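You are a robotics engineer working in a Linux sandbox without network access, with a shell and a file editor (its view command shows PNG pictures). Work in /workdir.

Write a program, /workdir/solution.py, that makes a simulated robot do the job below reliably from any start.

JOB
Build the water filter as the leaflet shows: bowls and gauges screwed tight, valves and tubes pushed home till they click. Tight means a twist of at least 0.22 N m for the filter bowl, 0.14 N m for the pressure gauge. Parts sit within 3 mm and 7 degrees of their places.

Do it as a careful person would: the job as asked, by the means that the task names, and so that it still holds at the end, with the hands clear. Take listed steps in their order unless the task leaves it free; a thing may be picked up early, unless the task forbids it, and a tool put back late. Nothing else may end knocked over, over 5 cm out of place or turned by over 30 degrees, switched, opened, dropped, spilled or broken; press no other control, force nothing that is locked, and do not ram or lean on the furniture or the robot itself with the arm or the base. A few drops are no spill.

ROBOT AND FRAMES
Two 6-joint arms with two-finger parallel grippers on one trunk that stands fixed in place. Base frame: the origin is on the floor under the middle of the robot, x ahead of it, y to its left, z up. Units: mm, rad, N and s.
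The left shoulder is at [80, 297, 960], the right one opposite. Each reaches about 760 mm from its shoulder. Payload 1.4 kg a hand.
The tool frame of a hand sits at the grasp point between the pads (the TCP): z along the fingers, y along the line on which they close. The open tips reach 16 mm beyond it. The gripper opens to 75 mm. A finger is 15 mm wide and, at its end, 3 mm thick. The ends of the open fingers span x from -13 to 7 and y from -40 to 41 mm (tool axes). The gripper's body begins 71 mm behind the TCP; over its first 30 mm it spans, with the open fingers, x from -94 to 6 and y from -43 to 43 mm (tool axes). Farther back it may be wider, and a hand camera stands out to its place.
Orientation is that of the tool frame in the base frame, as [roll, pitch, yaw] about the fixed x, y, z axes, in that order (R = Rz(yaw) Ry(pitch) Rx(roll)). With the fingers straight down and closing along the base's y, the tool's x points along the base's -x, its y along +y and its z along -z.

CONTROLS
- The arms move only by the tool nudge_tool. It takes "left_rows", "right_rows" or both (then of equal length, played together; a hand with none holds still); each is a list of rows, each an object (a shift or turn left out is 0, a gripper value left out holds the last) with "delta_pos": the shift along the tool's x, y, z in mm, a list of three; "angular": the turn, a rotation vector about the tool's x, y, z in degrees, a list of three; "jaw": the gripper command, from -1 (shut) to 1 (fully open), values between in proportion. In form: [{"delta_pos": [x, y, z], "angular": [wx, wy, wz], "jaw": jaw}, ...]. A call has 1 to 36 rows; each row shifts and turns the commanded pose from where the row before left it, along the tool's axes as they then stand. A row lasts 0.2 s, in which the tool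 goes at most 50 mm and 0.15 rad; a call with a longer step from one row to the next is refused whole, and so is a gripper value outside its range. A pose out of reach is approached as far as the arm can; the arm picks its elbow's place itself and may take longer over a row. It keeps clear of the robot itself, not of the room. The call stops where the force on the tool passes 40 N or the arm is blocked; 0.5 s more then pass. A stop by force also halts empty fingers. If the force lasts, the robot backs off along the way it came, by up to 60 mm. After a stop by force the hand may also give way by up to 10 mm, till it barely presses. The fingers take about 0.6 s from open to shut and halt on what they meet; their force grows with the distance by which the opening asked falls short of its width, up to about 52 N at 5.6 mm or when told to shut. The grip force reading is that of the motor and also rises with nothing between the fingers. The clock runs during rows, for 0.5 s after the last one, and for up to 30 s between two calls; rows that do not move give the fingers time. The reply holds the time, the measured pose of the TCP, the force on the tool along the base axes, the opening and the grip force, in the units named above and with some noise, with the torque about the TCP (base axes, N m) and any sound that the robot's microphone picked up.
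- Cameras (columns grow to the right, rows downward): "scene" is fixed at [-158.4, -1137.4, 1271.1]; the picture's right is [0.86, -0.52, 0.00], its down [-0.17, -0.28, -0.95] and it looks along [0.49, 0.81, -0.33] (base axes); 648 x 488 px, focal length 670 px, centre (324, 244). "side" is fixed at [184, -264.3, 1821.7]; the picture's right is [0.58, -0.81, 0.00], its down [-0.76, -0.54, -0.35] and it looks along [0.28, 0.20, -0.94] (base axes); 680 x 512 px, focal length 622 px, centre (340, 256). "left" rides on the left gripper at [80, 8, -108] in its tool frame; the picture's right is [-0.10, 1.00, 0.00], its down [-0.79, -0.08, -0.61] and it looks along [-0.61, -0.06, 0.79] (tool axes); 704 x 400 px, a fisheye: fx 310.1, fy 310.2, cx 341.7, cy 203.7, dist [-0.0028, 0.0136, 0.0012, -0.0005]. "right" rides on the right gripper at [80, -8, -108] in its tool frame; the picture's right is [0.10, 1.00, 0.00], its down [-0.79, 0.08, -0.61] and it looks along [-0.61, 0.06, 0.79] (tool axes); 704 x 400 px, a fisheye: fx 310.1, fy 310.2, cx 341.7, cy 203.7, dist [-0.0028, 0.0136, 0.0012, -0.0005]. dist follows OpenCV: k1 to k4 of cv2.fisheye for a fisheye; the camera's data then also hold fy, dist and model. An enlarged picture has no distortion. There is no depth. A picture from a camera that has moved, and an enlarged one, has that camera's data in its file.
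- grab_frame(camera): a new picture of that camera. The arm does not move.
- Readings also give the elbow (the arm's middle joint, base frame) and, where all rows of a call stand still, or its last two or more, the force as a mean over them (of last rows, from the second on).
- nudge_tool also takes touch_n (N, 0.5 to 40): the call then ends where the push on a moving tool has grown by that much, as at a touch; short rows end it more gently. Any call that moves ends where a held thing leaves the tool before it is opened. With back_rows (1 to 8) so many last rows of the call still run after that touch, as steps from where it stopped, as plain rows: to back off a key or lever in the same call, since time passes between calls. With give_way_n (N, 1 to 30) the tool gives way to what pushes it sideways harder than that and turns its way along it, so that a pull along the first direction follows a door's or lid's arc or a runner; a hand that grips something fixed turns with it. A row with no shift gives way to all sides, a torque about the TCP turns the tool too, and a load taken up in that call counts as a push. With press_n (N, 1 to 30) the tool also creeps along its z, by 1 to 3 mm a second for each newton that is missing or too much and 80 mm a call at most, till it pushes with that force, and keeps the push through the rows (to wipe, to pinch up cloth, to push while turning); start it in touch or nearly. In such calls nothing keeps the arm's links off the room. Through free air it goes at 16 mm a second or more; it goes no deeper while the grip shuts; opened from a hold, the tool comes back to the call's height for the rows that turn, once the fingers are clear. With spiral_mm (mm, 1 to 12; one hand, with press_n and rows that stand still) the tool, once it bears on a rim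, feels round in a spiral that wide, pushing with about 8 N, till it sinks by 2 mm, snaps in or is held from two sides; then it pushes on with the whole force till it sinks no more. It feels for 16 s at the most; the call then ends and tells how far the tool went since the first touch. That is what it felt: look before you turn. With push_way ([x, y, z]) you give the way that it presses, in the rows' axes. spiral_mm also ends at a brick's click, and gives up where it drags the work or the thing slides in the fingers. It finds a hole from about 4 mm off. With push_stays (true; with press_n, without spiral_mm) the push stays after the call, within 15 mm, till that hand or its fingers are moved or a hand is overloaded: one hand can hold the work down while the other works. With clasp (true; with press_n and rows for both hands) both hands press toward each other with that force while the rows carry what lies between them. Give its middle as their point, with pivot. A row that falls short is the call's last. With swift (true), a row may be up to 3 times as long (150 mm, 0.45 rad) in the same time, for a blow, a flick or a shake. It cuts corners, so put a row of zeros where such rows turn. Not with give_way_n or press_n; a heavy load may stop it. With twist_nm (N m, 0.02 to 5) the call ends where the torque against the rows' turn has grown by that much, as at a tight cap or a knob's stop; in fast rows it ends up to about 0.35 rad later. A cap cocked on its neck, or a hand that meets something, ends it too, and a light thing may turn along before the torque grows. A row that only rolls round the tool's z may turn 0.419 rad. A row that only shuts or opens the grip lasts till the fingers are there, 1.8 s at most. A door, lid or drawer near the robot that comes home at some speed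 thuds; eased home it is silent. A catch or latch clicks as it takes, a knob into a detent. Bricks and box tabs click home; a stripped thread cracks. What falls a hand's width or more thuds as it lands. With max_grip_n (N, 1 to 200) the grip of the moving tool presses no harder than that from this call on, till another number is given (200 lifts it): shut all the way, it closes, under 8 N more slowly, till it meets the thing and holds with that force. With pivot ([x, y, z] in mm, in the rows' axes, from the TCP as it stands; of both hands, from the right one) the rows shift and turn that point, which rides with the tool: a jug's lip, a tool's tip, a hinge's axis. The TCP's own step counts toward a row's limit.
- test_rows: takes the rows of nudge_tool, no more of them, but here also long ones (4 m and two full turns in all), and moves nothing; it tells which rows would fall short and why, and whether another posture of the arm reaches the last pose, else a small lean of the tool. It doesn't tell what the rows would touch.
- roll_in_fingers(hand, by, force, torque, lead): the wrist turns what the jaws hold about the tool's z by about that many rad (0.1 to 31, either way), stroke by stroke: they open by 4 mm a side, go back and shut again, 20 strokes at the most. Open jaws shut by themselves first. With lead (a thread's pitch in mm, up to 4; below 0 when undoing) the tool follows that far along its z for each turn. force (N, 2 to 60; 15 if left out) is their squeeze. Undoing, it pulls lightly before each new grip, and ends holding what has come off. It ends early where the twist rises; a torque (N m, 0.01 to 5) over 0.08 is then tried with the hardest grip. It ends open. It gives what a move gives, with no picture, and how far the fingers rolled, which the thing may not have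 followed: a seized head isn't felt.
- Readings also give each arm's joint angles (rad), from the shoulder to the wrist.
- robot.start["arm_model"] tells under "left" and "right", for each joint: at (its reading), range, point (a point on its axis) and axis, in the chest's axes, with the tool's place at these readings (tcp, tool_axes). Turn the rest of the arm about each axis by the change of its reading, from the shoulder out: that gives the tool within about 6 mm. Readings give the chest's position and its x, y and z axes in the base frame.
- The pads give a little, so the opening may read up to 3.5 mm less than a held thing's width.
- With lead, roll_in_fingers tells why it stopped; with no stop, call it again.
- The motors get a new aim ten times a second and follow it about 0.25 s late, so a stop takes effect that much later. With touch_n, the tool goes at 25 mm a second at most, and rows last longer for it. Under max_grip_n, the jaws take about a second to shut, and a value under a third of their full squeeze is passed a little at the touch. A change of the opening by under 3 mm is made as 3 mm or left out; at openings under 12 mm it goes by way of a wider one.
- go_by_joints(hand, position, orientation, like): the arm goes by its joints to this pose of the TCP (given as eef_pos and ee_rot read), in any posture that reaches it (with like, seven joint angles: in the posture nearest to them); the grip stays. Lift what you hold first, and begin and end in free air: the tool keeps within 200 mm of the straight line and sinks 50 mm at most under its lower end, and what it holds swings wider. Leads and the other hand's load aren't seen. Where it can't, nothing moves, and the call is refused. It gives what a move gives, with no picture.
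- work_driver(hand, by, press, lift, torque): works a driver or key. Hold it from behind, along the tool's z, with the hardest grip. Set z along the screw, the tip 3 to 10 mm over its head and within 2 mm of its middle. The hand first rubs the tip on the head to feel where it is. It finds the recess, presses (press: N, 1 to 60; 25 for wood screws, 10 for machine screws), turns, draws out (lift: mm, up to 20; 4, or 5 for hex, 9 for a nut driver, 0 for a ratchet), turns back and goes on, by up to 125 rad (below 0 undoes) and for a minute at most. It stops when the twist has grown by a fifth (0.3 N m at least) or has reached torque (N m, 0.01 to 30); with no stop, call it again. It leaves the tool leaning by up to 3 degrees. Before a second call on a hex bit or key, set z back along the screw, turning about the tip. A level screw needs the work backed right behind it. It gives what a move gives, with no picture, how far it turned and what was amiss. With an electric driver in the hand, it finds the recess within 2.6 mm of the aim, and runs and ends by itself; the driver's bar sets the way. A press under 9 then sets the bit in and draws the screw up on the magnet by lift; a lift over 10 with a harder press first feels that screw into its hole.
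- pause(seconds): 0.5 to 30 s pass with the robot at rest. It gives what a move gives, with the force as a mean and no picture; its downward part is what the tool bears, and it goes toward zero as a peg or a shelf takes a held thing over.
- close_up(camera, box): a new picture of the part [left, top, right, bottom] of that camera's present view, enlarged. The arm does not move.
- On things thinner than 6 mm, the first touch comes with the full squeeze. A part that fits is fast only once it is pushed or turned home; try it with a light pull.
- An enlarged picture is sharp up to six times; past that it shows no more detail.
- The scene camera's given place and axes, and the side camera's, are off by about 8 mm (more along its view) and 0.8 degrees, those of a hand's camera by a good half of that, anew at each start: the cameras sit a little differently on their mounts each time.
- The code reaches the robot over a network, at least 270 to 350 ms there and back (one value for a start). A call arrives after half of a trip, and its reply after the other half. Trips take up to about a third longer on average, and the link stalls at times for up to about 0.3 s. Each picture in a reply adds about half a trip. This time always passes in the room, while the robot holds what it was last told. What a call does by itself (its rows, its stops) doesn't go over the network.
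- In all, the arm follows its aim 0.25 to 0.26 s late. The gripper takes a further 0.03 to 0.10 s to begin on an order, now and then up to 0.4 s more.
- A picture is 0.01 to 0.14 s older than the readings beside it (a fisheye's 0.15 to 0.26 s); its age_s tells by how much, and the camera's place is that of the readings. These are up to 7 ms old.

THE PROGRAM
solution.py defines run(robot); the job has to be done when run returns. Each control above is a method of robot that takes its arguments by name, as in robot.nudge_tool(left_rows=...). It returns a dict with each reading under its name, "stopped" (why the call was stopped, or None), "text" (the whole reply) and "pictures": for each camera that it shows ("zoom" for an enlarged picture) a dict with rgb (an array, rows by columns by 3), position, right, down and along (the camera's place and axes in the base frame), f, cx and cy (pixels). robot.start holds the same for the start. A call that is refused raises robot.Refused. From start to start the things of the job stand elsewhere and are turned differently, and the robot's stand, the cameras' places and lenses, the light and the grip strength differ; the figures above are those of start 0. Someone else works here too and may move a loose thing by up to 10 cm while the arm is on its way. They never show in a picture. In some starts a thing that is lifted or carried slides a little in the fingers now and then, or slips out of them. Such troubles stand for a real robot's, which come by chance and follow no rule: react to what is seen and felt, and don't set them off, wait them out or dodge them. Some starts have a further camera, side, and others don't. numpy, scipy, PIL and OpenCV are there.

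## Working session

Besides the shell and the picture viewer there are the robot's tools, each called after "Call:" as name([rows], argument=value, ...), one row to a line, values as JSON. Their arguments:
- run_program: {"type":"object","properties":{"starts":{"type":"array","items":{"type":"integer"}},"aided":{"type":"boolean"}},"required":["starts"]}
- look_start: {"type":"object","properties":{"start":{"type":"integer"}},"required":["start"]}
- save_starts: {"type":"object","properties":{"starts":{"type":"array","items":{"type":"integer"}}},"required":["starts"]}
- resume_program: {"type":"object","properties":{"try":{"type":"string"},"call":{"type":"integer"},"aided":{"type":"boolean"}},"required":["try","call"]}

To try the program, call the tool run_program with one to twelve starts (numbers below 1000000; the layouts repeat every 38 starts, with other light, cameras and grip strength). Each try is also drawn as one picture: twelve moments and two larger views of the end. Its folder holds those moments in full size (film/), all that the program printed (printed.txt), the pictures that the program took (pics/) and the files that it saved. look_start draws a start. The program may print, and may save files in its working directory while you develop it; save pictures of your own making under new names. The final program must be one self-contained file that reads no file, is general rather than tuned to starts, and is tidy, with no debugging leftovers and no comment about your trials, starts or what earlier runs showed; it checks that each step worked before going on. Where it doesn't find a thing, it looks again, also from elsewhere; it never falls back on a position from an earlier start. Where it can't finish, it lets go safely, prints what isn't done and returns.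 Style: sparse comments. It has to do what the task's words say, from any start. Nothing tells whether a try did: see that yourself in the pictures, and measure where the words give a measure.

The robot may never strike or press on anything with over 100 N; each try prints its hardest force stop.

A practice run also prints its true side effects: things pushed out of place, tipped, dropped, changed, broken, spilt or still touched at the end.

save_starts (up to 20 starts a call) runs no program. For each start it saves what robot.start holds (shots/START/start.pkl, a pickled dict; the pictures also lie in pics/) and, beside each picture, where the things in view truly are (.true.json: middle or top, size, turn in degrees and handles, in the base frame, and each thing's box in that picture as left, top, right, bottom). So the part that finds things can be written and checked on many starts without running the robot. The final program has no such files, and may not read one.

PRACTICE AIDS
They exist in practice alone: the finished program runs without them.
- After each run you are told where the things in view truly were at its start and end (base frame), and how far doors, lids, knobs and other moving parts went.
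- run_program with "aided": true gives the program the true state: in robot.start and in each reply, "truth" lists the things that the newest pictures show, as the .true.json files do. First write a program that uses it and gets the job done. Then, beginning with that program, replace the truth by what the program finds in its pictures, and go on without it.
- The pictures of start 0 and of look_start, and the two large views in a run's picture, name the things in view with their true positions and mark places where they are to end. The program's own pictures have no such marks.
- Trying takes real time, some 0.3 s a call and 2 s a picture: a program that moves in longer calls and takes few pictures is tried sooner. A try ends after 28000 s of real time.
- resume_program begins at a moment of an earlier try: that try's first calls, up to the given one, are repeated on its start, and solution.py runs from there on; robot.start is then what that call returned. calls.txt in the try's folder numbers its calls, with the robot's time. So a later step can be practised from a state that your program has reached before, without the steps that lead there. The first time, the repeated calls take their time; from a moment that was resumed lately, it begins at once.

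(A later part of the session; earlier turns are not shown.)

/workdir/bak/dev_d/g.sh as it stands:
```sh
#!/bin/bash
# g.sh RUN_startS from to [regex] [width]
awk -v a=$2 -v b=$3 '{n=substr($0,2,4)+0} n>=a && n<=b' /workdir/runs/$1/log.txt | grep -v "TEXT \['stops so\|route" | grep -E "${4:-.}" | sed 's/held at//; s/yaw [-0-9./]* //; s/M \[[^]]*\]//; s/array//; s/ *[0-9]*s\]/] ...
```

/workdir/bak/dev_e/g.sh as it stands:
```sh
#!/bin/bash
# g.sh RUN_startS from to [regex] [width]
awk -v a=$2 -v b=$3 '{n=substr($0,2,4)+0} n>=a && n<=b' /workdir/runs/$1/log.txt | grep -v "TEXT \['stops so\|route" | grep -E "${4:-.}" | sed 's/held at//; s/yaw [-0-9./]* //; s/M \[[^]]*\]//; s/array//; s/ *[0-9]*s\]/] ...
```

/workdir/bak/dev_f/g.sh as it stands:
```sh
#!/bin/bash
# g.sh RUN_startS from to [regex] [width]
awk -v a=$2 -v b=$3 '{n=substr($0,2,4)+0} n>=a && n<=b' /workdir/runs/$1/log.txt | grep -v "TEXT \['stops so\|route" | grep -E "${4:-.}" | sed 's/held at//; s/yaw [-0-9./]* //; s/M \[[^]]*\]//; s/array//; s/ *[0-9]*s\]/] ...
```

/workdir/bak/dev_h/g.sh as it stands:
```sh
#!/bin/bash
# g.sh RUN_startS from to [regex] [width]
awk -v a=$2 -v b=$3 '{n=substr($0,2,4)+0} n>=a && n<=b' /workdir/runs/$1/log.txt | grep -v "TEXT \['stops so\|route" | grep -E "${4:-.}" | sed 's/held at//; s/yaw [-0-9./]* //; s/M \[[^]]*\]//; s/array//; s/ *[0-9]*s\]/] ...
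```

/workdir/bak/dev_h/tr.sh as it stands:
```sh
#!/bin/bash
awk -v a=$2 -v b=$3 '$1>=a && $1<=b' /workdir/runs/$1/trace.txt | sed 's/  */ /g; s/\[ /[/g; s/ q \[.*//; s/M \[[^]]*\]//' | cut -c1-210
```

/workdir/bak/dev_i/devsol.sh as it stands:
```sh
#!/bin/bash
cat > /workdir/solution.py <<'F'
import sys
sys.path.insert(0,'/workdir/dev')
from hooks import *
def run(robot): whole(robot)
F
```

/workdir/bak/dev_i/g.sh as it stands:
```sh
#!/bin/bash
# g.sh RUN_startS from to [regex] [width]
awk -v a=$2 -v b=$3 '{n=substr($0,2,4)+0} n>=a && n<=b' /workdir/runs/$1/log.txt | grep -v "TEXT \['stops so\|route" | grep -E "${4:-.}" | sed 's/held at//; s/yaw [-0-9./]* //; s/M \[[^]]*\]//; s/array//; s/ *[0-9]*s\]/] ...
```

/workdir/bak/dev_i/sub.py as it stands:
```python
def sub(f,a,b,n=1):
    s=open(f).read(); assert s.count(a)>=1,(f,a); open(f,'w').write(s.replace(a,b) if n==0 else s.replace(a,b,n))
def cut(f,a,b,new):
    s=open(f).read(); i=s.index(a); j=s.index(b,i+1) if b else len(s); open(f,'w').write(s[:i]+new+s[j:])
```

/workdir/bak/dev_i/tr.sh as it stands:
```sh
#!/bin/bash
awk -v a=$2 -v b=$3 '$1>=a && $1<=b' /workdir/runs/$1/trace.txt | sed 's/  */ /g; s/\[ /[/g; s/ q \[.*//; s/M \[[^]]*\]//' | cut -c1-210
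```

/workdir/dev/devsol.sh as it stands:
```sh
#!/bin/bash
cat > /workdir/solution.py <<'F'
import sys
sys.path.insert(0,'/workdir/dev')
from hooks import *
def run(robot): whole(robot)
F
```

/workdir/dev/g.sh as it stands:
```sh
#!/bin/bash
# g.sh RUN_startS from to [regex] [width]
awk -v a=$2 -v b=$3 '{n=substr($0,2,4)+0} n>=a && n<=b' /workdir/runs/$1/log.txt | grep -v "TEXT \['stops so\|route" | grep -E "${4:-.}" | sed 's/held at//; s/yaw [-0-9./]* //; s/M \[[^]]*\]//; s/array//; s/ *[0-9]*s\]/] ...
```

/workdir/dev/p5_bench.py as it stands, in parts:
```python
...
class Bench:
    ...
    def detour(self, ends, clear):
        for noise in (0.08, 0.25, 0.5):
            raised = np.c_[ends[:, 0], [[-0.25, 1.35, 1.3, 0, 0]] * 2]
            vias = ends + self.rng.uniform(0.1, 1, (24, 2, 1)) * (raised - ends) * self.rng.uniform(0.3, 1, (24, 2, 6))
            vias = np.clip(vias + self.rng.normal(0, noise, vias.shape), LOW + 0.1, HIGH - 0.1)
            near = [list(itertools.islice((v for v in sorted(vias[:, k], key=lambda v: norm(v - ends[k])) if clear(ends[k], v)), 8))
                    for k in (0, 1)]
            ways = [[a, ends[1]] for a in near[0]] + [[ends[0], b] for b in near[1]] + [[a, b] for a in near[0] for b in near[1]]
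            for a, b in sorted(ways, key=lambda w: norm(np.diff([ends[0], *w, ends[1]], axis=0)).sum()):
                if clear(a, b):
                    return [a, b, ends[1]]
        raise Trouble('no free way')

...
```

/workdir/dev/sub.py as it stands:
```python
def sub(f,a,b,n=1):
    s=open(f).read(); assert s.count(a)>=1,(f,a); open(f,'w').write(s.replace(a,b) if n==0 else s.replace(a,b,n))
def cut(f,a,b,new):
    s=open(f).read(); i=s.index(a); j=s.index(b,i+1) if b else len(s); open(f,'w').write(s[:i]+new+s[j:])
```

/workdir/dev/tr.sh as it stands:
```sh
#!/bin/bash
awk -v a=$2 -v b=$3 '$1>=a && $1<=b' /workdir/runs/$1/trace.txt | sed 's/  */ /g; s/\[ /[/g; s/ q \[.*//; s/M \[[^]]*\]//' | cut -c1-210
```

```bash
cd /workdir/dev; python3 - <<'F'
from sub import sub
sub('p5_bench.py',"for noise in (0.08, 0.25, 0.5):","for noise in (0.08, 0.25, 0.5) * 2:")
F
bash devsol.sh
```

```text
(no output)
```

Call:
run_program(starts=[234,236,239,202,203,204,205,206,207,208,209,211], aided=true)

```text
start 234: the program ran to its end; ended at 2962 s after 1271 calls; force stops 0; side effects: none; picture: runs/067_start234/film.png
truly, at the start (base frame, mm): bowl gasket middle [415.0, -27.0, 755.0], turned -90.0 degrees; sediment cartridge middle [694.0, 180.0, 782.0], turned -81.0 degrees; bowl gasket middle [415.0, -115.0, 755.0], turned -90.0 degrees; carbon cartridge middle [599.0, 138.0, 782.0], turned 45.0 degrees; bowl gasket middle [415.0, -203.0, 755.0], turned -90.0 degrees; polishing cartridge middle [481.0, -16.0, 782.0], turned 107.0 degrees; filter bowl middle [444.0, -387.0, 767.0], turned 50.0 degrees; filter bowl middle [692.0, -404.0, 767.0], turned -93.0 degrees; filter bowl middle [338.0, -291.0, 767.0], turned 67.0 degrees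; pressure gauge middle [490.0, 104.0, 757.0], turned 116.0 degrees; inlet valve middle [537.0, 208.0, 751.0], turned -48.0 degrees; inlet tube middle [492.0, -480.0, 781.0], turned -90.0 degrees; pressure gauge middle [414.0, 172.0, 757.0], turned -76.0 degrees; outlet valve middle [414.0, -526.0, 751.0], turned -138.0 degrees; outlet tube middle [548.0, -480.0, 781.0], turned -90.0 degrees
truly, at the end (base frame, mm): bowl gasket middle [573.0, -35.0, 773.0], turned -61.0 degrees; sediment cartridge middle [572.0, -35.0, 832.0], turned -140.0 degrees; bowl gasket middle [572.0, -114.0, 773.0], turned -158.0 degrees; carbon cartridge middle [572.0, -115.0, 832.0], turned 104.0 degrees; bowl gasket middle [573.0, -195.0, 773.0], turned -170.0 degrees; polishing cartridge middle [573.0, -195.0, 832.0], turned 107.0 degrees; filter bowl middle [573.0, -115.0, 839.0], turned -172.0 degrees; filter bowl middle [573.0, -195.0, 839.0], turned 162.0 degrees; filter bowl middle [573.0, -35.0, 839.0], turned -167.0 degrees; pressure gauge middle [594.0, 33.0, 787.0], turned 41.0 degrees; inlet valve middle [528.0, 33.0, 798.0], turned -90.0 degrees; inlet tube middle [532.0, 33.0, 842.0], turned -61.0 degrees; pressure gauge middle [594.0, -263.0, 787.0], turned -16.0 degrees; outlet valve middle [528.0, -263.0, 798.0], turned -90.0 degrees; outlet tube middle [532.0, -263.0, 842.0], turned -90.0 degrees
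Trying again: the hand is held back.
The water filter is built.

start 236: the program ran to its end; ended at 3361 s after 1409 calls; force stops 0; side effects: none; picture: runs/067_start236/film.png
truly, at the start (base frame, mm): bowl gasket middle [415.0, -27.0, 755.0], turned -90.0 degrees; sediment cartridge middle [749.0, 152.0, 782.0], turned -134.0 degrees; bowl gasket middle [415.0, -115.0, 755.0], turned -90.0 degrees; carbon cartridge middle [486.0, -98.0, 782.0], turned 34.0 degrees; bowl gasket middle [415.0, -203.0, 755.0], turned -90.0 degrees; polishing cartridge middle [403.0, 251.0, 782.0], turned -63.0 degrees; filter bowl middle [376.0, -311.0, 767.0], turned 5.0 degrees; filter bowl middle [500.0, -366.0, 767.0], turned 68.0 degrees; filter bowl middle [647.0, -377.0, 767.0], turned -10.0 degrees; pressure gauge middle [451.0, 47.0, 757.0], turned 174.0 degrees; inlet valve middle [326.0, 223.0, 751.0], turned 114.0 degrees; inlet tube middle [492.0, -480.0, 781.0], turned -90.0 degrees; pressure gauge middle [544.0, 333.0, 757.0], turned 116.0 degrees; outlet valve middle [379.0, -486.0, 751.0], turned 87.0 degrees; outlet tube middle [548.0, -480.0, 781.0], turned -90.0 degrees
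truly, at the end (base frame, mm): bowl gasket middle [573.0, -35.0, 773.0], turned -169.0 degrees; sediment cartridge middle [573.0, -35.0, 832.0], turned -118.0 degrees; bowl gasket middle [573.0, -115.0, 773.0], turned -173.0 degrees; carbon cartridge middle [572.0, -115.0, 832.0], turned 36.0 degrees; bowl gasket middle [573.0, -195.0, 773.0], turned -153.0 degrees; polishing cartridge middle [574.0, -195.0, 833.0], turned -107.0 degrees; filter bowl middle [573.0, -35.0, 839.0], turned -176.0 degrees; filter bowl middle [573.0, -115.0, 839.0], turned -168.0 degrees; filter bowl middle [573.0, -195.0, 839.0], turned 155.0 degrees; pressure gauge middle [594.0, 33.0, 787.0], turned 99.0 degrees; inlet valve middle [528.0, 33.0, 798.0], turned -90.0 degrees; inlet tube middle [532.0, 33.0, 842.0], turned -77.0 degrees; pressure gauge middle [594.0, -263.0, 787.0], turned 87.0 degrees; outlet valve middle [528.0, -263.0, 798.0], turned -89.0 degrees; outlet tube middle [532.0, -263.0, 842.0], turned -86.0 degrees
Trying again: the part could not be lined up.
Trying again: the inlet valve is not as it was.
The water filter is built.

start 239: the program ran to its end; ended at 3070 s after 1327 calls; force stops 0; side effects: none; picture: runs/067_start239/film.png
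truly, at the start (base frame, mm): bowl gasket middle [415.0, 173.0, 755.0], turned -90.0 degrees; sediment cartridge middle [384.0, 332.0, 782.0], turned -134.0 degrees; bowl gasket middle [415.0, 85.0, 755.0], turned -90.0 degrees; carbon cartridge middle [480.0, 68.0, 782.0], turned -175.0 degrees; bowl gasket middle [415.0, -3.0, 755.0], turned -90.0 degrees; polishing cartridge middle [424.0, 265.0, 782.0], turned 133.0 degrees; filter bowl middle [583.0, -352.0, 767.0], turned 173.0 degrees; filter bowl middle [336.0, -302.0, 766.0], turned 131.0 degrees; filter bowl middle [702.0, -225.0, 767.0], turned -169.0 degrees; pressure gauge middle [429.0, 437.0, 757.0], turned 180.0 degrees; inlet valve middle [534.0, 376.0, 751.0], turned -167.0 degrees; inlet tube middle [492.0, -280.0, 781.0], turned -90.0 degrees; pressure gauge middle [470.0, 356.0, 757.0], turned 98.0 degrees; outlet valve middle [542.0, -182.0, 751.0], turned 14.0 degrees; outlet tube middle [548.0, -280.0, 781.0], turned -90.0 degrees
truly, at the end (base frame, mm): bowl gasket middle [573.0, 165.0, 773.0], turned 163.0 degrees; sediment cartridge middle [572.0, 165.0, 832.0], turned -136.0 degrees; bowl gasket middle [573.0, 85.0, 773.0], turned -53.0 degrees; carbon cartridge middle [573.0, 86.0, 832.0], turned 156.0 degrees; bowl gasket middle [573.0, 5.0, 773.0], turned -151.0 degrees; polishing cartridge middle [573.0, 5.0, 832.0], turned 89.0 degrees; filter bowl middle [573.0, 85.0, 839.0], turned 178.0 degrees; filter bowl middle [573.0, 5.0, 839.0], turned -175.0 degrees; filter bowl middle [573.0, 165.0, 839.0], turned 177.0 degrees; pressure gauge middle [594.0, -63.0, 787.0], turned -120.0 degrees; inlet valve middle [528.0, 233.0, 798.0], turned -91.0 degrees; inlet tube middle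 [532.0, 233.0, 842.0], turned -38.0 degrees; pressure gauge middle [594.0, 233.0, 787.0], turned 23.0 degrees; outlet valve middle [528.0, -63.0, 798.0], turned -91.0 degrees; outlet tube middle [532.0, -63.0, 842.0], turned -89.0 degrees
Trying again: the outlet valve slipped out of the fingers.
The water filter is built.

start 202: the program ran to its end; ended at 2891 s after 1204 calls; force stops 0; side effects: none; picture: runs/067_start202/film.png
truly, at the start (base frame, mm): bowl gasket middle [365.0, 73.0, 755.0], turned -90.0 degrees; sediment cartridge middle [615.0, 417.0, 782.0], turned -48.0 degrees; bowl gasket middle [365.0, -15.0, 755.0], turned -90.0 degrees; carbon cartridge middle [406.0, 223.0, 782.0], turned -49.0 degrees; bowl gasket middle [365.0, -103.0, 755.0], turned -90.0 degrees; polishing cartridge middle [611.0, 298.0, 782.0], turned 139.0 degrees; filter bowl middle [331.0, -362.0, 767.0], turned 107.0 degrees; filter bowl middle [387.0, -204.0, 767.0], turned -32.0 degrees; filter bowl middle [657.0, -384.0, 767.0], turned -7.0 degrees; pressure gauge middle [525.0, 248.0, 757.0], turned -2.0 degrees; inlet valve middle [325.0, 459.0, 751.0], turned 88.0 degrees; inlet tube middle [442.0, -380.0, 781.0], turned -90.0 degrees; pressure gauge middle [494.0, 315.0, 757.0], turned -106.0 degrees; outlet valve middle [416.0, -310.0, 751.0], turned -135.0 degrees; outlet tube middle [498.0, -380.0, 781.0], turned -90.0 degrees
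truly, at the end (base frame, mm): bowl gasket middle [523.0, 66.0, 773.0], turned -69.0 degrees; sediment cartridge middle [522.0, 65.0, 832.0], turned -47.0 degrees; bowl gasket middle [523.0, -15.0, 773.0], turned -151.0 degrees; carbon cartridge middle [522.0, -15.0, 832.0], turned -78.0 degrees; bowl gasket middle [524.0, -95.0, 773.0], turned 104.0 degrees; polishing cartridge middle [522.0, -95.0, 832.0], turned 124.0 degrees; filter bowl middle [523.0, -95.0, 839.0], turned 178.0 degrees; filter bowl middle [523.0, 65.0, 839.0], turned 168.0 degrees; filter bowl middle [523.0, -15.0, 839.0], turned 174.0 degrees; pressure gauge middle [544.0, 133.0, 787.0], turned -91.0 degrees; inlet valve middle [478.0, 133.0, 798.0], turned -91.0 degrees; inlet tube middle [482.0, 133.0, 842.0], turned -45.0 degrees; pressure gauge middle [544.0, -163.0, 787.0], turned -61.0 degrees; outlet valve middle [478.0, -163.0, 798.0], turned -90.0 degrees; outlet tube middle [482.0, -163.0, 842.0], turned -90.0 degrees
Trying again: the hand was stopped while turning the bowl.
The water filter is built.

start 203: the program ran to its end; ended at 1515 s after 635 calls; force stops 0; side effects: none; picture: runs/067_start203/film.png
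truly, at the start (base frame, mm): bowl gasket middle [415.0, -77.0, 755.0], turned -90.0 degrees; sediment cartridge middle [744.0, 103.0, 782.0], turned 70.0 degrees; bowl gasket middle [415.0, -165.0, 755.0], turned -90.0 degrees; carbon cartridge middle [362.0, 240.0, 782.0], turned -11.0 degrees; bowl gasket middle [415.0, -253.0, 755.0], turned -90.0 degrees; polishing cartridge middle [344.0, -210.0, 782.0], turned -59.0 degrees; filter bowl middle [424.0, -626.0, 767.0], turned 114.0 degrees; filter bowl middle [742.0, -485.0, 767.0], turned 152.0 degrees; filter bowl middle [396.0, -406.0, 767.0], turned 29.0 degrees; pressure gauge middle [590.0, 107.0, 757.0], turned 111.0 degrees; inlet valve middle [490.0, -27.0, 752.0], turned -18.0 degrees; inlet tube middle [492.0, -530.0, 781.0], turned -90.0 degrees; pressure gauge middle [433.0, 101.0, 757.0], turned 72.0 degrees; outlet valve middle [546.0, -437.0, 751.0], turned 130.0 degrees; outlet tube middle [548.0, -530.0, 781.0], turned -90.0 degrees
truly, at the end (base frame, mm): bowl gasket middle [573.0, -85.0, 773.0], turned -174.0 degrees; sediment cartridge middle [573.0, -85.0, 832.0], turned 93.0 degrees; bowl gasket middle [573.0, -165.0, 773.0], turned -152.0 degrees; carbon cartridge middle [573.0, -164.0, 832.0], turned -71.0 degrees; bowl gasket middle [572.0, -245.0, 773.0], turned -13.0 degrees; polishing cartridge middle [573.0, -245.0, 832.0], turned -59.0 degrees; filter bowl middle [501.0, -708.0, 765.0], turned 26.0 degrees; filter bowl middle [573.0, -165.0, 839.0], turned -85.0 degrees; filter bowl middle [573.0, -85.0, 839.0], turned -176.0 degrees; pressure gauge middle [590.0, 107.0, 757.0], turned 111.0 degrees; inlet valve middle [490.0, -27.0, 752.0], turned -18.0 degrees; inlet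 tube middle [492.0, -530.0, 781.0], turned -90.0 degrees; pressure gauge middle [433.0, 101.0, 757.0], turned 72.0 degrees; outlet valve middle [546.0, -437.0, 751.0], turned 130.0 degrees; outlet tube middle [548.0, -530.0, 781.0], turned -90.0 degrees; leaflet middle [736.0, -153.0, 873.0], turned -90.0 degrees
Trying again: no way to take it there.
Trying again: the fingers missed the sediment cartridge.
Trying again: the bowl is not as it was.
Trying again: no bowl can be taken.

start 204: the program ran to its end; ended at 3092 s after 1321 calls; force stops 0; side effects: none; picture: runs/067_start204/film.png
truly, at the start (base frame, mm): bowl gasket middle [365.0, 73.0, 755.0], turned -90.0 degrees; sediment cartridge middle [313.0, 473.0, 782.0], turned 153.0 degrees; bowl gasket middle [365.0, -15.0, 755.0], turned -90.0 degrees; carbon cartridge middle [417.0, 217.0, 782.0], turned 124.0 degrees; bowl gasket middle [365.0, -103.0, 755.0], turned -90.0 degrees; polishing cartridge middle [301.0, 361.0, 782.0], turned 94.0 degrees; filter bowl middle [396.0, -239.0, 767.0], turned -13.0 degrees; filter bowl middle [288.0, -244.0, 767.0], turned 104.0 degrees; filter bowl middle [487.0, -476.0, 767.0], turned 67.0 degrees; pressure gauge middle [574.0, 342.0, 757.0], turned 65.0 degrees; inlet valve middle [505.0, 237.0, 751.0], turned 43.0 degrees; inlet tube middle [442.0, -380.0, 781.0], turned -90.0 degrees; pressure gauge middle [342.0, 284.0, 757.0], turned -121.0 degrees; outlet valve middle [704.0, -327.0, 751.0], turned -30.0 degrees; outlet tube middle [498.0, -380.0, 781.0], turned -90.0 degrees
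truly, at the end (base frame, mm): bowl gasket middle [523.0, 65.0, 773.0], turned 75.0 degrees; sediment cartridge middle [523.0, 65.0, 832.0], turned 108.0 degrees; bowl gasket middle [522.0, -15.0, 773.0], turned -16.0 degrees; carbon cartridge middle [522.0, -15.0, 832.0], turned 78.0 degrees; bowl gasket middle [523.0, -95.0, 773.0], turned -124.0 degrees; polishing cartridge middle [524.0, -95.0, 832.0], turned -33.0 degrees; filter bowl middle [523.0, 65.0, 840.0], turned 163.0 degrees; filter bowl middle [523.0, -15.0, 839.0], turned 178.0 degrees; filter bowl middle [523.0, -95.0, 839.0], turned -93.0 degrees; pressure gauge middle [544.0, 133.0, 787.0], turned -25.0 degrees; inlet valve middle [478.0, 133.0, 798.0], turned -90.0 degrees; inlet tube middle [482.0, 133.0, 842.0], turned -44.0 degrees; pressure gauge middle [544.0, -163.0, 787.0], turned -94.0 degrees; outlet valve middle [478.0, -163.0, 798.0], turned -90.0 degrees; outlet tube middle [482.0, -163.0, 842.0], turned -90.0 degrees
Trying again: the gasket slipped out of the fingers.
Trying again: the gauge slipped out of the fingers.
The water filter is built.

start 205: the program ran to its end; ended at 3160 s after 1317 calls; force stops 0; side effects: none; picture: runs/067_start205/film.png
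truly, at the start (base frame, mm): bowl gasket middle [415.0, -27.0, 755.0], turned -90.0 degrees; sediment cartridge middle [612.0, 236.0, 782.0], turned -51.0 degrees; bowl gasket middle [415.0, -115.0, 755.0], turned -90.0 degrees; carbon cartridge middle [497.0, 208.0, 782.0], turned 123.0 degrees; bowl gasket middle [415.0, -203.0, 755.0], turned -90.0 degrees; polishing cartridge middle [467.0, 303.0, 782.0], turned -180.0 degrees; filter bowl middle [346.0, -335.0, 766.0], turned -164.0 degrees; filter bowl middle [499.0, -360.0, 767.0], turned -53.0 degrees; filter bowl middle [754.0, -505.0, 767.0], turned -62.0 degrees; pressure gauge middle [413.0, 147.0, 757.0], turned -5.0 degrees; inlet valve middle [488.0, 42.0, 753.0], turned 30.0 degrees; inlet tube middle [492.0, -480.0, 781.0], turned -90.0 degrees; pressure gauge middle [402.0, 294.0, 757.0], turned 162.0 degrees; outlet valve middle [383.0, -538.0, 751.0], turned 72.0 degrees; outlet tube middle [548.0, -480.0, 781.0], turned -90.0 degrees
truly, at the end (base frame, mm): bowl gasket middle [573.0, -35.0, 773.0], turned -138.0 degrees; sediment cartridge middle [574.0, -35.0, 832.0], turned -141.0 degrees; bowl gasket middle [573.0, -115.0, 773.0], turned -167.0 degrees; carbon cartridge middle [572.0, -115.0, 832.0], turned 108.0 degrees; bowl gasket middle [573.0, -196.0, 773.0], turned -137.0 degrees; polishing cartridge middle [574.0, -195.0, 832.0], turned 112.0 degrees; filter bowl middle [573.0, -115.0, 840.0], turned 179.0 degrees; filter bowl middle [573.0, -35.0, 839.0], turned 161.0 degrees; filter bowl middle [573.0, -195.0, 839.0], turned 171.0 degrees; pressure gauge middle [594.0, 33.0, 787.0], turned -96.0 degrees; inlet valve middle [528.0, 33.0, 798.0], turned -91.0 degrees; inlet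 tube middle [532.0, 33.0, 842.0], turned -76.0 degrees; pressure gauge middle [594.0, -263.0, 787.0], turned 147.0 degrees; outlet valve middle [528.0, -263.0, 798.0], turned -90.0 degrees; outlet tube middle [532.0, -263.0, 842.0], turned -90.0 degrees
The water filter is built.

start 206: the program ran to its end; ended at 1835 s after 741 calls; force stops 1, the hardest at 40 N; side effects: sink bowl1 on the floor; picture: runs/067_start206/film.png
truly, at the start (base frame, mm): bowl gasket middle [465.0, 23.0, 755.0], turned -90.0 degrees; sediment cartridge middle [420.0, 276.0, 782.0], turned 48.0 degrees; bowl gasket middle [465.0, -65.0, 755.0], turned -90.0 degrees; carbon cartridge middle [578.0, 177.0, 782.0], turned -56.0 degrees; bowl gasket middle [465.0, -153.0, 755.0], turned -90.0 degrees; polishing cartridge middle [511.0, 125.0, 782.0], turned -78.0 degrees; filter bowl middle [458.0, -315.0, 767.0], turned 91.0 degrees; filter bowl middle [796.0, -370.0, 767.0], turned -174.0 degrees; filter bowl middle [588.0, -345.0, 767.0], turned -75.0 degrees; pressure gauge middle [526.0, 285.0, 757.0], turned 42.0 degrees; inlet valve middle [683.0, 262.0, 751.0], turned 161.0 degrees; inlet tube middle [542.0, -430.0, 781.0], turned -90.0 degrees; pressure gauge middle [550.0, 377.0, 757.0], turned 37.0 degrees; outlet valve middle [543.0, -545.0, 751.0], turned 111.0 degrees; outlet tube middle [598.0, -430.0, 781.0], turned -90.0 degrees
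truly, at the end (base frame, mm): bowl gasket middle [624.0, 15.0, 773.0], turned -38.0 degrees; sediment cartridge middle [622.0, 15.0, 832.0], turned -14.0 degrees; bowl gasket middle [624.0, -65.0, 773.0], turned -157.0 degrees; carbon cartridge middle [623.0, -64.0, 832.0], turned -41.0 degrees; bowl gasket middle [622.0, -145.0, 773.0], turned -180.0 degrees; polishing cartridge middle [623.0, -146.0, 832.0], turned -108.0 degrees; filter bowl middle [623.0, -65.0, 839.0], turned -168.0 degrees; filter bowl middle [632.0, -1102.0, 27.0], turned 50.0 degrees; filter bowl middle [623.0, 15.0, 839.0], turned 137.0 degrees; pressure gauge middle [526.0, 285.0, 757.0], turned 42.0 degrees; inlet valve middle [683.0, 262.0, 751.0], turned 161.0 degrees; inlet tube middle [542.0, -430.0, 781.0], turned -90.0 degrees; pressure gauge middle [550.0, 377.0, 757.0], turned 37.0 degrees; outlet valve middle [543.0, -545.0, 751.0], turned 111.0 degrees; outlet tube middle [599.0, -431.0, 782.0], turned -85.0 degrees
Trying again: the gasket slipped out of the fingers.
Trying again: no free way.
Trying again: the bowl does not come up.
Trying again: no bowl can be taken.

start 207: the program ran to its end; ended at 3456 s after 1446 calls; force stops 0; side effects: none; picture: runs/067_start207/film.png
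truly, at the start (base frame, mm): bowl gasket middle [415.0, 173.0, 755.0], turned -90.0 degrees; sediment cartridge middle [350.0, 199.0, 782.0], turned -153.0 degrees; bowl gasket middle [415.0, 85.0, 755.0], turned -90.0 degrees; carbon cartridge middle [441.0, 407.0, 782.0], turned -7.0 degrees; bowl gasket middle [415.0, -3.0, 755.0], turned -90.0 degrees; polishing cartridge middle [451.0, 536.0, 782.0], turned 9.0 degrees; filter bowl middle [448.0, -179.0, 767.0], turned -115.0 degrees; filter bowl middle [690.0, -281.0, 767.0], turned -134.0 degrees; filter bowl middle [449.0, -373.0, 767.0], turned -104.0 degrees; pressure gauge middle [420.0, 253.0, 757.0], turned -96.0 degrees; inlet valve middle [391.0, 347.0, 751.0], turned 55.0 degrees; inlet tube middle [492.0, -280.0, 781.0], turned -90.0 degrees; pressure gauge middle [576.0, 345.0, 757.0], turned 32.0 degrees; outlet valve middle [678.0, -166.0, 751.0], turned 121.0 degrees; outlet tube middle [548.0, -280.0, 781.0], turned -90.0 degrees
truly, at the end (base frame, mm): bowl gasket middle [574.0, 165.0, 773.0], turned 91.0 degrees; sediment cartridge middle [572.0, 165.0, 832.0], turned 178.0 degrees; bowl gasket middle [573.0, 85.0, 773.0], turned -16.0 degrees; carbon cartridge middle [572.0, 85.0, 832.0], turned -37.0 degrees; bowl gasket middle [573.0, 5.0, 773.0], turned -139.0 degrees; polishing cartridge middle [572.0, 5.0, 832.0], turned -35.0 degrees; filter bowl middle [573.0, 165.0, 839.0], turned 161.0 degrees; filter bowl middle [573.0, 85.0, 839.0], turned 177.0 degrees; filter bowl middle [573.0, 5.0, 839.0], turned -105.0 degrees; pressure gauge middle [594.0, -63.0, 787.0], turned -95.0 degrees; inlet valve middle [528.0, 233.0, 798.0], turned -91.0 degrees; inlet tube middle [532.0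, 233.0, 842.0], turned -38.0 degrees; pressure gauge middle [594.0, 233.0, 787.0], turned -43.0 degrees; outlet valve middle [528.0, -63.0, 798.0], turned -90.0 degrees; outlet tube middle [532.0, -63.0, 842.0], turned -90.0 degrees
Trying again: the gasket slipped out of the fingers.
Trying again: the bowl is not as it was.
Trying again: the bowl slipped out of the fingers.
The water filter is built.

start 208: the program ran to its end; ended at 3049 s after 1276 calls; force stops 0; side effects: none; picture: runs/067_start208/film.png
truly, at the start (base frame, mm): bowl gasket middle [365.0, 23.0, 755.0], turned -90.0 degrees; sediment cartridge middle [404.0, 427.0, 782.0], turned 1.0 degrees; bowl gasket middle [365.0, -65.0, 755.0], turned -90.0 degrees; carbon cartridge middle [530.0, 311.0, 782.0], turned 99.0 degrees; bowl gasket middle [365.0, -153.0, 755.0], turned -90.0 degrees; polishing cartridge middle [563.0, 171.0, 782.0], turned -173.0 degrees; filter bowl middle [351.0, -403.0, 767.0], turned -174.0 degrees; filter bowl middle [414.0, -483.0, 767.0], turned 136.0 degrees; filter bowl middle [469.0, -324.0, 767.0], turned -180.0 degrees; pressure gauge middle [479.0, 165.0, 757.0], turned -174.0 degrees; inlet valve middle [645.0, 257.0, 751.0], turned 140.0 degrees; inlet tube middle [442.0, -430.0, 781.0], turned -90.0 degrees; pressure gauge middle [348.0, 217.0, 757.0], turned 133.0 degrees; outlet valve middle [315.0, -474.0, 751.0], turned -94.0 degrees; outlet tube middle [498.0, -430.0, 781.0], turned -90.0 degrees
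truly, at the end (base frame, mm): bowl gasket middle [523.0, 15.0, 773.0], turned -30.0 degrees; sediment cartridge middle [523.0, 16.0, 832.0], turned -42.0 degrees; bowl gasket middle [523.0, -65.0, 773.0], turned -152.0 degrees; carbon cartridge middle [522.0, -65.0, 832.0], turned 69.0 degrees; bowl gasket middle [524.0, -145.0, 773.0], turned 104.0 degrees; polishing cartridge middle [523.0, -146.0, 832.0], turned 173.0 degrees; filter bowl middle [523.0, -65.0, 839.0], turned 135.0 degrees; filter bowl middle [523.0, -145.0, 839.0], turned -70.0 degrees; filter bowl middle [523.0, 15.0, 839.0], turned 162.0 degrees; pressure gauge middle [544.0, 83.0, 787.0], turned 111.0 degrees; inlet valve middle [478.0, 83.0, 798.0], turned -91.0 degrees; inlet tube middle [482.0, 83.0, 842.0], turned -77.0 degrees; pressure gauge middle [544.0, -213.0, 787.0], turned 177.0 degrees; outlet valve middle [478.0, -213.0, 798.0], turned -89.0 degrees; outlet tube middle [482.0, -213.0, 842.0], turned -90.0 degrees
Trying again: the hand was stopped while turning the bowl.
Trying again: the place is out of reach.
The water filter is built.

start 209: the program ran to its end; ended at 3501 s after 1460 calls; force stops 1, the hardest at 40 N; side effects: none; picture: runs/067_start209/film.png
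truly, at the start (base frame, mm): bowl gasket middle [365.0, 223.0, 755.0], turned -90.0 degrees; sediment cartridge middle [392.0, 293.0, 782.0], turned 51.0 degrees; bowl gasket middle [365.0, 135.0, 755.0], turned -90.0 degrees; carbon cartridge middle [545.0, 402.0, 782.0], turned 120.0 degrees; bowl gasket middle [365.0, 47.0, 755.0], turned -90.0 degrees; polishing cartridge middle [288.0, 213.0, 782.0], turned 110.0 degrees; filter bowl middle [390.0, -319.0, 767.0], turned -174.0 degrees; filter bowl middle [549.0, -189.0, 767.0], turned -90.0 degrees; filter bowl middle [646.0, -208.0, 767.0], turned -119.0 degrees; pressure gauge middle [438.0, 164.0, 757.0], turned -36.0 degrees; inlet valve middle [359.0, 589.0, 751.0], turned 154.0 degrees; inlet tube middle [442.0, -230.0, 781.0], turned -90.0 degrees; pressure gauge middle [346.0, 370.0, 757.0], turned 68.0 degrees; outlet valve middle [465.0, -122.0, 751.0], turned 77.0 degrees; outlet tube middle [498.0, -230.0, 781.0], turned -90.0 degrees
truly, at the end (base frame, mm): bowl gasket middle [524.0, 215.0, 773.0], turned 131.0 degrees; sediment cartridge middle [523.0, 214.0, 832.0], turned 35.0 degrees; bowl gasket middle [523.0, 135.0, 773.0], turned 75.0 degrees; carbon cartridge middle [522.0, 135.0, 832.0], turned 121.0 degrees; bowl gasket middle [523.0, 56.0, 773.0], turned -31.0 degrees; polishing cartridge middle [523.0, 55.0, 832.0], turned -91.0 degrees; filter bowl middle [523.0, 55.0, 840.0], turned -5.0 degrees; filter bowl middle [523.0, 215.0, 840.0], turned -161.0 degrees; filter bowl middle [523.0, 135.0, 839.0], turned 178.0 degrees; pressure gauge middle [544.0, 283.0, 787.0], turned -110.0 degrees; inlet valve middle [478.0, 283.0, 798.0], turned -90.0 degrees; inlet tube middle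 [482.0, 283.0, 842.0], turned -16.0 degrees; pressure gauge middle [544.0, -13.0, 787.0], turned -175.0 degrees; outlet valve middle [478.0, -13.0, 798.0], turned -91.0 degrees; outlet tube middle [482.0, -13.0, 842.0], turned -90.0 degrees
Trying again: the sediment cartridge is not in its seat.
Trying again: the polishing cartridge slipped out of the fingers.
Trying again: the hand is held back.
Trying again: no bowl can be taken.
Trying again: the gauge slipped out of the fingers.
The water filter is built.

start 211: the program ran to its end; ended at 3530 s after 1455 calls; force stops 0; side effects: none; picture: runs/067_start211/film.png
truly, at the start (base frame, mm): bowl gasket middle [415.0, 73.0, 755.0], turned -90.0 degrees; sediment cartridge middle [533.0, 183.0, 782.0], turned -37.0 degrees; bowl gasket middle [415.0, -15.0, 755.0], turned -90.0 degrees; carbon cartridge middle [436.0, 445.0, 782.0], turned -26.0 degrees; bowl gasket middle [415.0, -103.0, 755.0], turned -90.0 degrees; polishing cartridge middle [693.0, 283.0, 782.0], turned -91.0 degrees; filter bowl middle [606.0, -441.0, 767.0], turned 155.0 degrees; filter bowl middle [440.0, -262.0, 767.0], turned 114.0 degrees; filter bowl middle [566.0, -277.0, 767.0], turned -128.0 degrees; pressure gauge middle [397.0, 370.0, 757.0], turned -134.0 degrees; inlet valve middle [387.0, 253.0, 751.0], turned 168.0 degrees; inlet tube middle [492.0, -380.0, 781.0], turned -90.0 degrees; pressure gauge middle [599.0, 285.0, 757.0], turned 34.0 degrees; outlet valve middle [748.0, -281.0, 751.0], turned 157.0 degrees; outlet tube middle [548.0, -380.0, 781.0], turned -90.0 degrees
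truly, at the end (base frame, mm): bowl gasket middle [573.0, 65.0, 773.0], turned -33.0 degrees; sediment cartridge middle [573.0, 65.0, 832.0], turned -37.0 degrees; bowl gasket middle [573.0, -15.0, 773.0], turned -137.0 degrees; carbon cartridge middle [573.0, -15.0, 832.0], turned -41.0 degrees; bowl gasket middle [573.0, -95.0, 773.0], turned -165.0 degrees; polishing cartridge middle [573.0, -95.0, 832.0], turned -121.0 degrees; filter bowl middle [573.0, -95.0, 839.0], turned -69.0 degrees; filter bowl middle [573.0, 65.0, 839.0], turned 150.0 degrees; filter bowl middle [573.0, -15.0, 840.0], turned 101.0 degrees; pressure gauge middle [594.0, -163.0, 787.0], turned 76.0 degrees; inlet valve middle [528.0, 133.0, 798.0], turned -90.0 degrees; inlet tube middle [532.0, 133.0, 842.0], turned -59.0 degrees; pressure gauge middle [594.0, 133.0, 787.0], turned -41.0 degrees; outlet valve middle [528.0, -163.0, 798.0], turned -90.0 degrees; outlet tube middle [532.0, -163.0, 842.0], turned -88.0 degrees
Trying again: the gauge is not as it was.
The water filter is built.
```

```bash
cd /workdir; grep -n "TROUBLE\|ABORT\|NUDGED" runs/067_start203/log.txt | sed 's/ *[0-9]*s\]/]/; s/  */ /g' | cut -c1-150; bash dev/g.sh 067_start203 560 640 . 170 | grep -v "twist\|grip F" | tail -50
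```

```text
68:[ 144] TROUBLE Trouble no way to take it there
76:[ 159] TROUBLE Trouble the fingers missed the sediment cartridge
232:[ 501] TROUBLE Trouble the bowl is not as it was
233:[ 569] TROUBLE Trouble no bowl can be taken
234:[ 635] ABORT
235:[ 635] TROUBLE Abort 
[ 569] TROUBLE Trouble no bowl can be taken
[ 635] ABORT
[ 635] TROUBLE Abort 
```

```bash
cd /workdir; grep -n "TROUBLE\|ABORT\|NUDGED" runs/067_start206/log.txt | sed 's/ *[0-9]*s\]/]/; s/  */ /g' | cut -c1-150; bash dev/g.sh 067_start206 600 745 . 170 | grep -v "twist" | tail -70 | head -60
```

```text
26:[ 71] TROUBLE Trouble the gasket slipped out of the fingers
95:[ 190] TROUBLE Trouble no free way
184:[ 322] NUDGED sediment cartridge [ 9. 80. 92.] by [-2. 0. 0.] yaw 0.0 tilt 0
267:[ 591] TROUBLE Trouble the bowl does not come up
278:[ 618] NUDGED outlet tube [ -17. -365. 41.] by [ 1. -1. 1.] yaw 5.0 tilt 1
280:[ 677] TROUBLE Trouble no bowl can be taken
281:[ 741] ABORT
282:[ 741] TROUBLE Abort 
[ 600] see bowl True (([ 176.4, -470.4, 27.1]), 'err [-0.6 -3.4 0.1] tilt 89.8/91')
[ 602] see bowl True (([ 176. , -470.4, 27. ]), 'err [-0.9 -3.4 -0. ] tilt 89.8/91')
[ 602] pinch bowl right gap 75 tilt 67 incl -40 el 0.78 in part [-15. 4. 130.] y [ 0.64 -0.75 0.18] 10s
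[ 605] see bowl True (([ 176.2, -471.8, 26.5]), 'err [-0.8 -4.8 -0.5] tilt 90.5/91')
[ 607] see bowl True (([ 175.8, -471.2, 26.4]), 'err [-1.1 -4.2 -0.6] tilt 90.5/91')
[ 610] drag [[35.0, 84.0, 4.0], [35.0, 84.0, 3.0]]
[ 611] STOP nudge_tool stopped in row 1 (right hand): the held thing left the tool
[ 612] TEXT ['heard: thud'] {'heard': 'thud'}
[ 612] grip F [ 2. -0.9 0.2] gap 0.0 grip 40.7
[ 618] NUDGED outlet tube [ -17. -365. 41.] by [ 1. -1. 1.] tilt 1
[ 618] STOP nudge_tool stopped in row 12 (right hand): the force on the tool passed its limit at 40 N (the readings are from after the stop)
[ 677] TROUBLE Trouble no bowl can be taken
[ 741] ABORT
[ 741] TROUBLE Abort 
```

```bash
cd /workdir; bash dev/g.sh 067_start203 470 505 . 170 | grep -v "twist\|grip F" | tail -30; bash dev/tr.sh 067_start203 478 503 | cut -c1-200; bash dev/g.sh 067_start203 130 162 . 170
```

```text
[ 497] check bowl True [0. 0. 0. 0. 0. 0.] TRUE [ 8. 0. 99.] tilt 0 want [ 8.5 0. 99.5]
[ 497] plan bowl at [-141. -463. 27.] c3.1 right h64 t-45 165 seat 0.3s
[ 499] see inlet tube False 
[ 499] see outlet tube False 
[ 499] see bowl True (([-140.3, -463.3, 28.2]), 'err [ 0.3 -1.5 1.2] tilt 90.4/91')
[ 499] plan bowl at [-140. -463. 28.] c3.1 right h64 t-45 165 seat 0.4s
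[ 501] see bowl False 
[ 501] TROUBLE Trouble the bowl is not as it was
478 r grip<stroke<tighten 2 at [6.5 -4. 165.2] moved [0. 0. 0. 0. 0. 0.] short [-1.3 0.7 -0.2 0.2 0.2 0.4] F [-8.5 0. 0.8]  gap 33.0 grip 24.3 room 14.2
479 r stroke<tighten<fill 21 at [4.2 3.9 163.5] moved [-2.3 7.9 -1.7 0.3 0.7 -104.5] short [-5.3 -1.4 -3.9 -0.1 1. -1.5] F [-4.3 -3.6 0.7]  gap 33.0 grip 24.6 room 12.6
480 r relax<stroke<tighten 2 at [4.6 3.8 164. ] moved [0.5 -0.1 0.5 -0. -0. -0.4] short [-0.5 0.3 -0.5 0. 0. 0.4] F [6.2 4.1 5.5]  gap 33.0 grip 24.4 room 13.1
481 r relax<stroke<tighten 2 at [3.9 3.3 162.3] moved [-0.7 -0.5 -1.8 -0.1 0.1 0. ] short [0.4 0.6 1.5 0.1 -0.1 -0. ] F [3.4 2. 1.5]  gap 49.0 grip 0.0 room 13.0
482 r follow<tighten<fill 21 at [6.6 -4.7 164.5] moved [2.7 -8. 2.2 0. -0.5 104.1] short [-2.1 0.5 -0.7 0.3 0.3 0.4] F [-9.1 -0.4 -0.7]  gap 49.0 grip 0.1 room 14.9
483 r grip<stroke<tighten 1 at [6.1 -4.6 164.2] moved [-0.5 0.1 -0.4 0.1 -0. 0.2] short [0.4 0.8 0.8 0.3 -0.2 0.3] F [7. -0.1 4.3]  gap 33.0 grip 25.2 room 13.2
484 r grip<stroke<tighten 2 at [6.2 -4.9 164.2] moved [0.1 -0.3 0. 0. -0. -0. ] short [0.3 1.1 0.9 0.2 -0.2 0.3] F [2.6 0.3 2.7]  gap 33.0 grip 25.4 room 13.2
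485 r stroke<tighten<fill 21 at [5.1 3.7 163.4] moved [-1.2 8.6 -0.8 -0.4 0.4 -102.9] short [-5.9 -1. -3.5 0.3 0.6 -2.6] F [-4.8 -5.6 0.4]  gap 33.0 grip 25.1 room 12.3
486 r relax<stroke<tighten 2 at [5.3 3.8 163.9] moved [0.3 0.1 0.5 -0. -0. 0. ] short [-0.3 0.1 -0.5 -0. -0. -0. ] F [1. -1.1 1.8]  gap 33.0 grip 24.7 room 12.8
487 r relax<stroke<tighten 2 at [4.9 3.8 163.4] moved [-0.4 0. -0.5 -0.1 0.1 -0.1] short [0.5 -0.2 0.5 0.1 -0.1 0. ] F [3.3 0.4 1.3]  gap 49.0 grip 0.1 room 14.2
488 r follow<tighten<fill 20 at [4.5 -4.6 162.4] moved [-0.4 -8.5 -1. 0.8 0. 102.7] short [-0.3 0.8 1.1 0.4 -0.1 0.5] F [-7.4 0.3 -0.8]  gap 49.0 grip 0.1 room 12.5
489 r hop<settle<tighten 9 at [4.7 -6.9 166.4] moved [0.7 3.1 -6.8 0.1 0.6 0. ] short [3.8 1.6 1.1 0.4 -0.9 -0.5] F [-6.4 -1.4 0.7]  gap 49.0 grip 0.1 room 16.5
490 r hop<settle<tighten 9 at [5.1 -4.2 165.1] moved [2. 3.5 -6.8 0.1 0.3 -0.2] short [2.1 0.3 0. 0.3 -0.4 -0.4] F [-7.4 -0.5 -1.3]  gap 49.0 grip 0.1 room 14.9
491 r grip<stroke<tighten 1 at [6.3 -3.6 165.1] moved [1.2 0.7 0.1 0.1 0. -0.2] short [0.5 -0.3 -0.4 0.1 -0.2 -0.2] F [-3.4 -1.7 0.8]  gap 33.0 grip 25.9 room 14.1
492 r grip<stroke<tighten 2 at [6.4 -3.6 165.1] moved [0.1 0. -0. 0. -0. 0. ] short [1.4 0.1 1. 0.1 -0.4 -0.2] F [-3. -1.4 -0.1]  gap 33.0 grip 25.0 room 14.1
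493 r stroke<tighten<fill 21 at [5.4 3.7 162.8] moved [-1. 7.3 -2.3 -1.5 0.5 -102.8] short [-7.1 0.9 -4. 0.6 1.3 -2.1] F [-4.4 -6.5 0.3]  gap 33.0 grip 25.2 room 11.8
494 r relax<stroke<tighten 2 at [5.8 3.7 163.4] moved [0.3 -0. 0.6 -0. -0. -0.1] short [-0.5 0.6 -0.6 0. 0. 0.1] F [-8.5 -6.1 -0.4]  gap 33.0 grip 25.7 room 12.4
495 r relax<stroke<tighten 2 at [5.8 3.6 164.3] moved [0. -0.1 0.9 -0. -0. -0.1] short [-0.1 0.3 -0.9 0. 0. 0.1] F [-8.1 -3.9 -1.7]  gap 49.0 grip 0.0 room 14.8
496 r follow<line<tighten 8 at [-19.3 22.3 195.3] moved [-25.1 18.7 31. -0.1 1. 0. ] short [0.7 -1.8 6.8 -0.2 -1.1 -0.7] F [5.8 2.4 -0.3]  gap 49.0 grip 0.0 room 25.0
498 r follow<travel<face 23 at [-165.1 -480.3 150.5] moved [-146. -502.3 -45.7 37.5 -2.3 -90.9] short [1.1 1.9 -0.1 0.5 -0.3 -0.8] F [1.4 -1.9 1.9]  gap 49.0 grip 0.0 room 25.0
500 r follow<travel<come_to 18 at [-169.8 -426.8 67. ] moved [-4.2 53.2 -82. -41.9 -4.6 57.7] short [-0.6 -2.5 0.1 -0.3 -0.4 -0.8] F [-0.4 0.1 2.3]  gap 65.0 grip 0.1 room 25.0
502 l relax<back_off<withdraw 2 at [-336.1 624.2 363.1] moved [-1.4 -1.5 -0.6 -0.4 0.2 -0.4] short [1.4 1.5 0.6 0.4 -0.2 0.4] F [0.1 -0.3 0.3]  gap 48.0 grip 0.0 room 25.0
503 r relax<back_off<withdraw 2 at [-169.6 -426.5 66.4] moved [0.2 0.3 -0.6 0.2 -0.2 -0.2] short [-0.1 -0.4 1. -0.2 0.2 0.2] F [-2. 2.5 2.5]  gap 65.0 grip 0.1 room 25.0
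[ 130] grip F [ 3.7 -0.2 0.5] gap 54.4 grip 23.7
[ 132] see_held 0.9930555555555556 [ 10.7 -80.6 52.6] lean [-0.7 0. ] err [ 0.6 -0.6 -0.4] tilt 0.7/1
[ 133] see_held 0.9930555555555556 [ 10.6 -80.5 52.6] lean [-0.6 0. ] err [ 0.6 -0.5 -0.4] tilt 0.6/1
[ 134] peck [-0.1 -0.3 -1. -0.1 0.1 -0.1] el 1.09 F [-6.1 -0.4 1.1] gap 54.4 grip 24.5
[ 136] see_held 0.970873786407767 [ 8.3 -80.5 38.9] lean [0.2 0.1] err [ 0.3 -0.5 -1.1] tilt 0.3/0
[ 136] entered gasket 10 calls
[ 137] lower to 7.0 got [-0.2 -0.5 4.5] F [6.2 0.8 0.7] gap 54.4 grip 24.1
[ 141] check gasket True [0. 0. 0. 0. 0. 0.] TRUE [ 7. -80. 33.] tilt 0 want [ 8.5 -80. 33. ]
[ 141] plan sediment cartridge at [207. 277. 43.] c13.4 left h68 t70 337 seat 0.5s
[ 144] see sediment cartridge True (([205.3, 272.4, 42.6]), 'err [26.3 4.4 0.6] tilt 0.9/0')
[ 144] TROUBLE Trouble no way to take it there
[ 148] see sediment cartridge True (([197.8, 281.6, 42.7]), 'err [18.8 13.6 0.7] tilt 1.0/0')
[ 148] plan sediment cartridge at [198. 282. 43.] c5.0 left h68 t70 337 seat 0.3s
[ 150] see sediment cartridge False 
[ 150] plan sediment cartridge at [198. 282. 43.] c5.0 left h68 t70 337 seat 0.3s
[ 152] see sediment cartridge True (([206.5, 285.3, 43.9]), 'err [27.5 17.3 1.9] tilt 1.0/0')
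[ 154] see sediment cartridge True (([208.6, 285.1, 45.5]), 'err [29.6 17.1 3.5] tilt 0.9/0')
[ 159] grip F [ 2.2 -0.2 0.6] gap 0.0 grip 36.8
[ 159] TROUBLE Trouble the fingers missed the sediment cartridge
```

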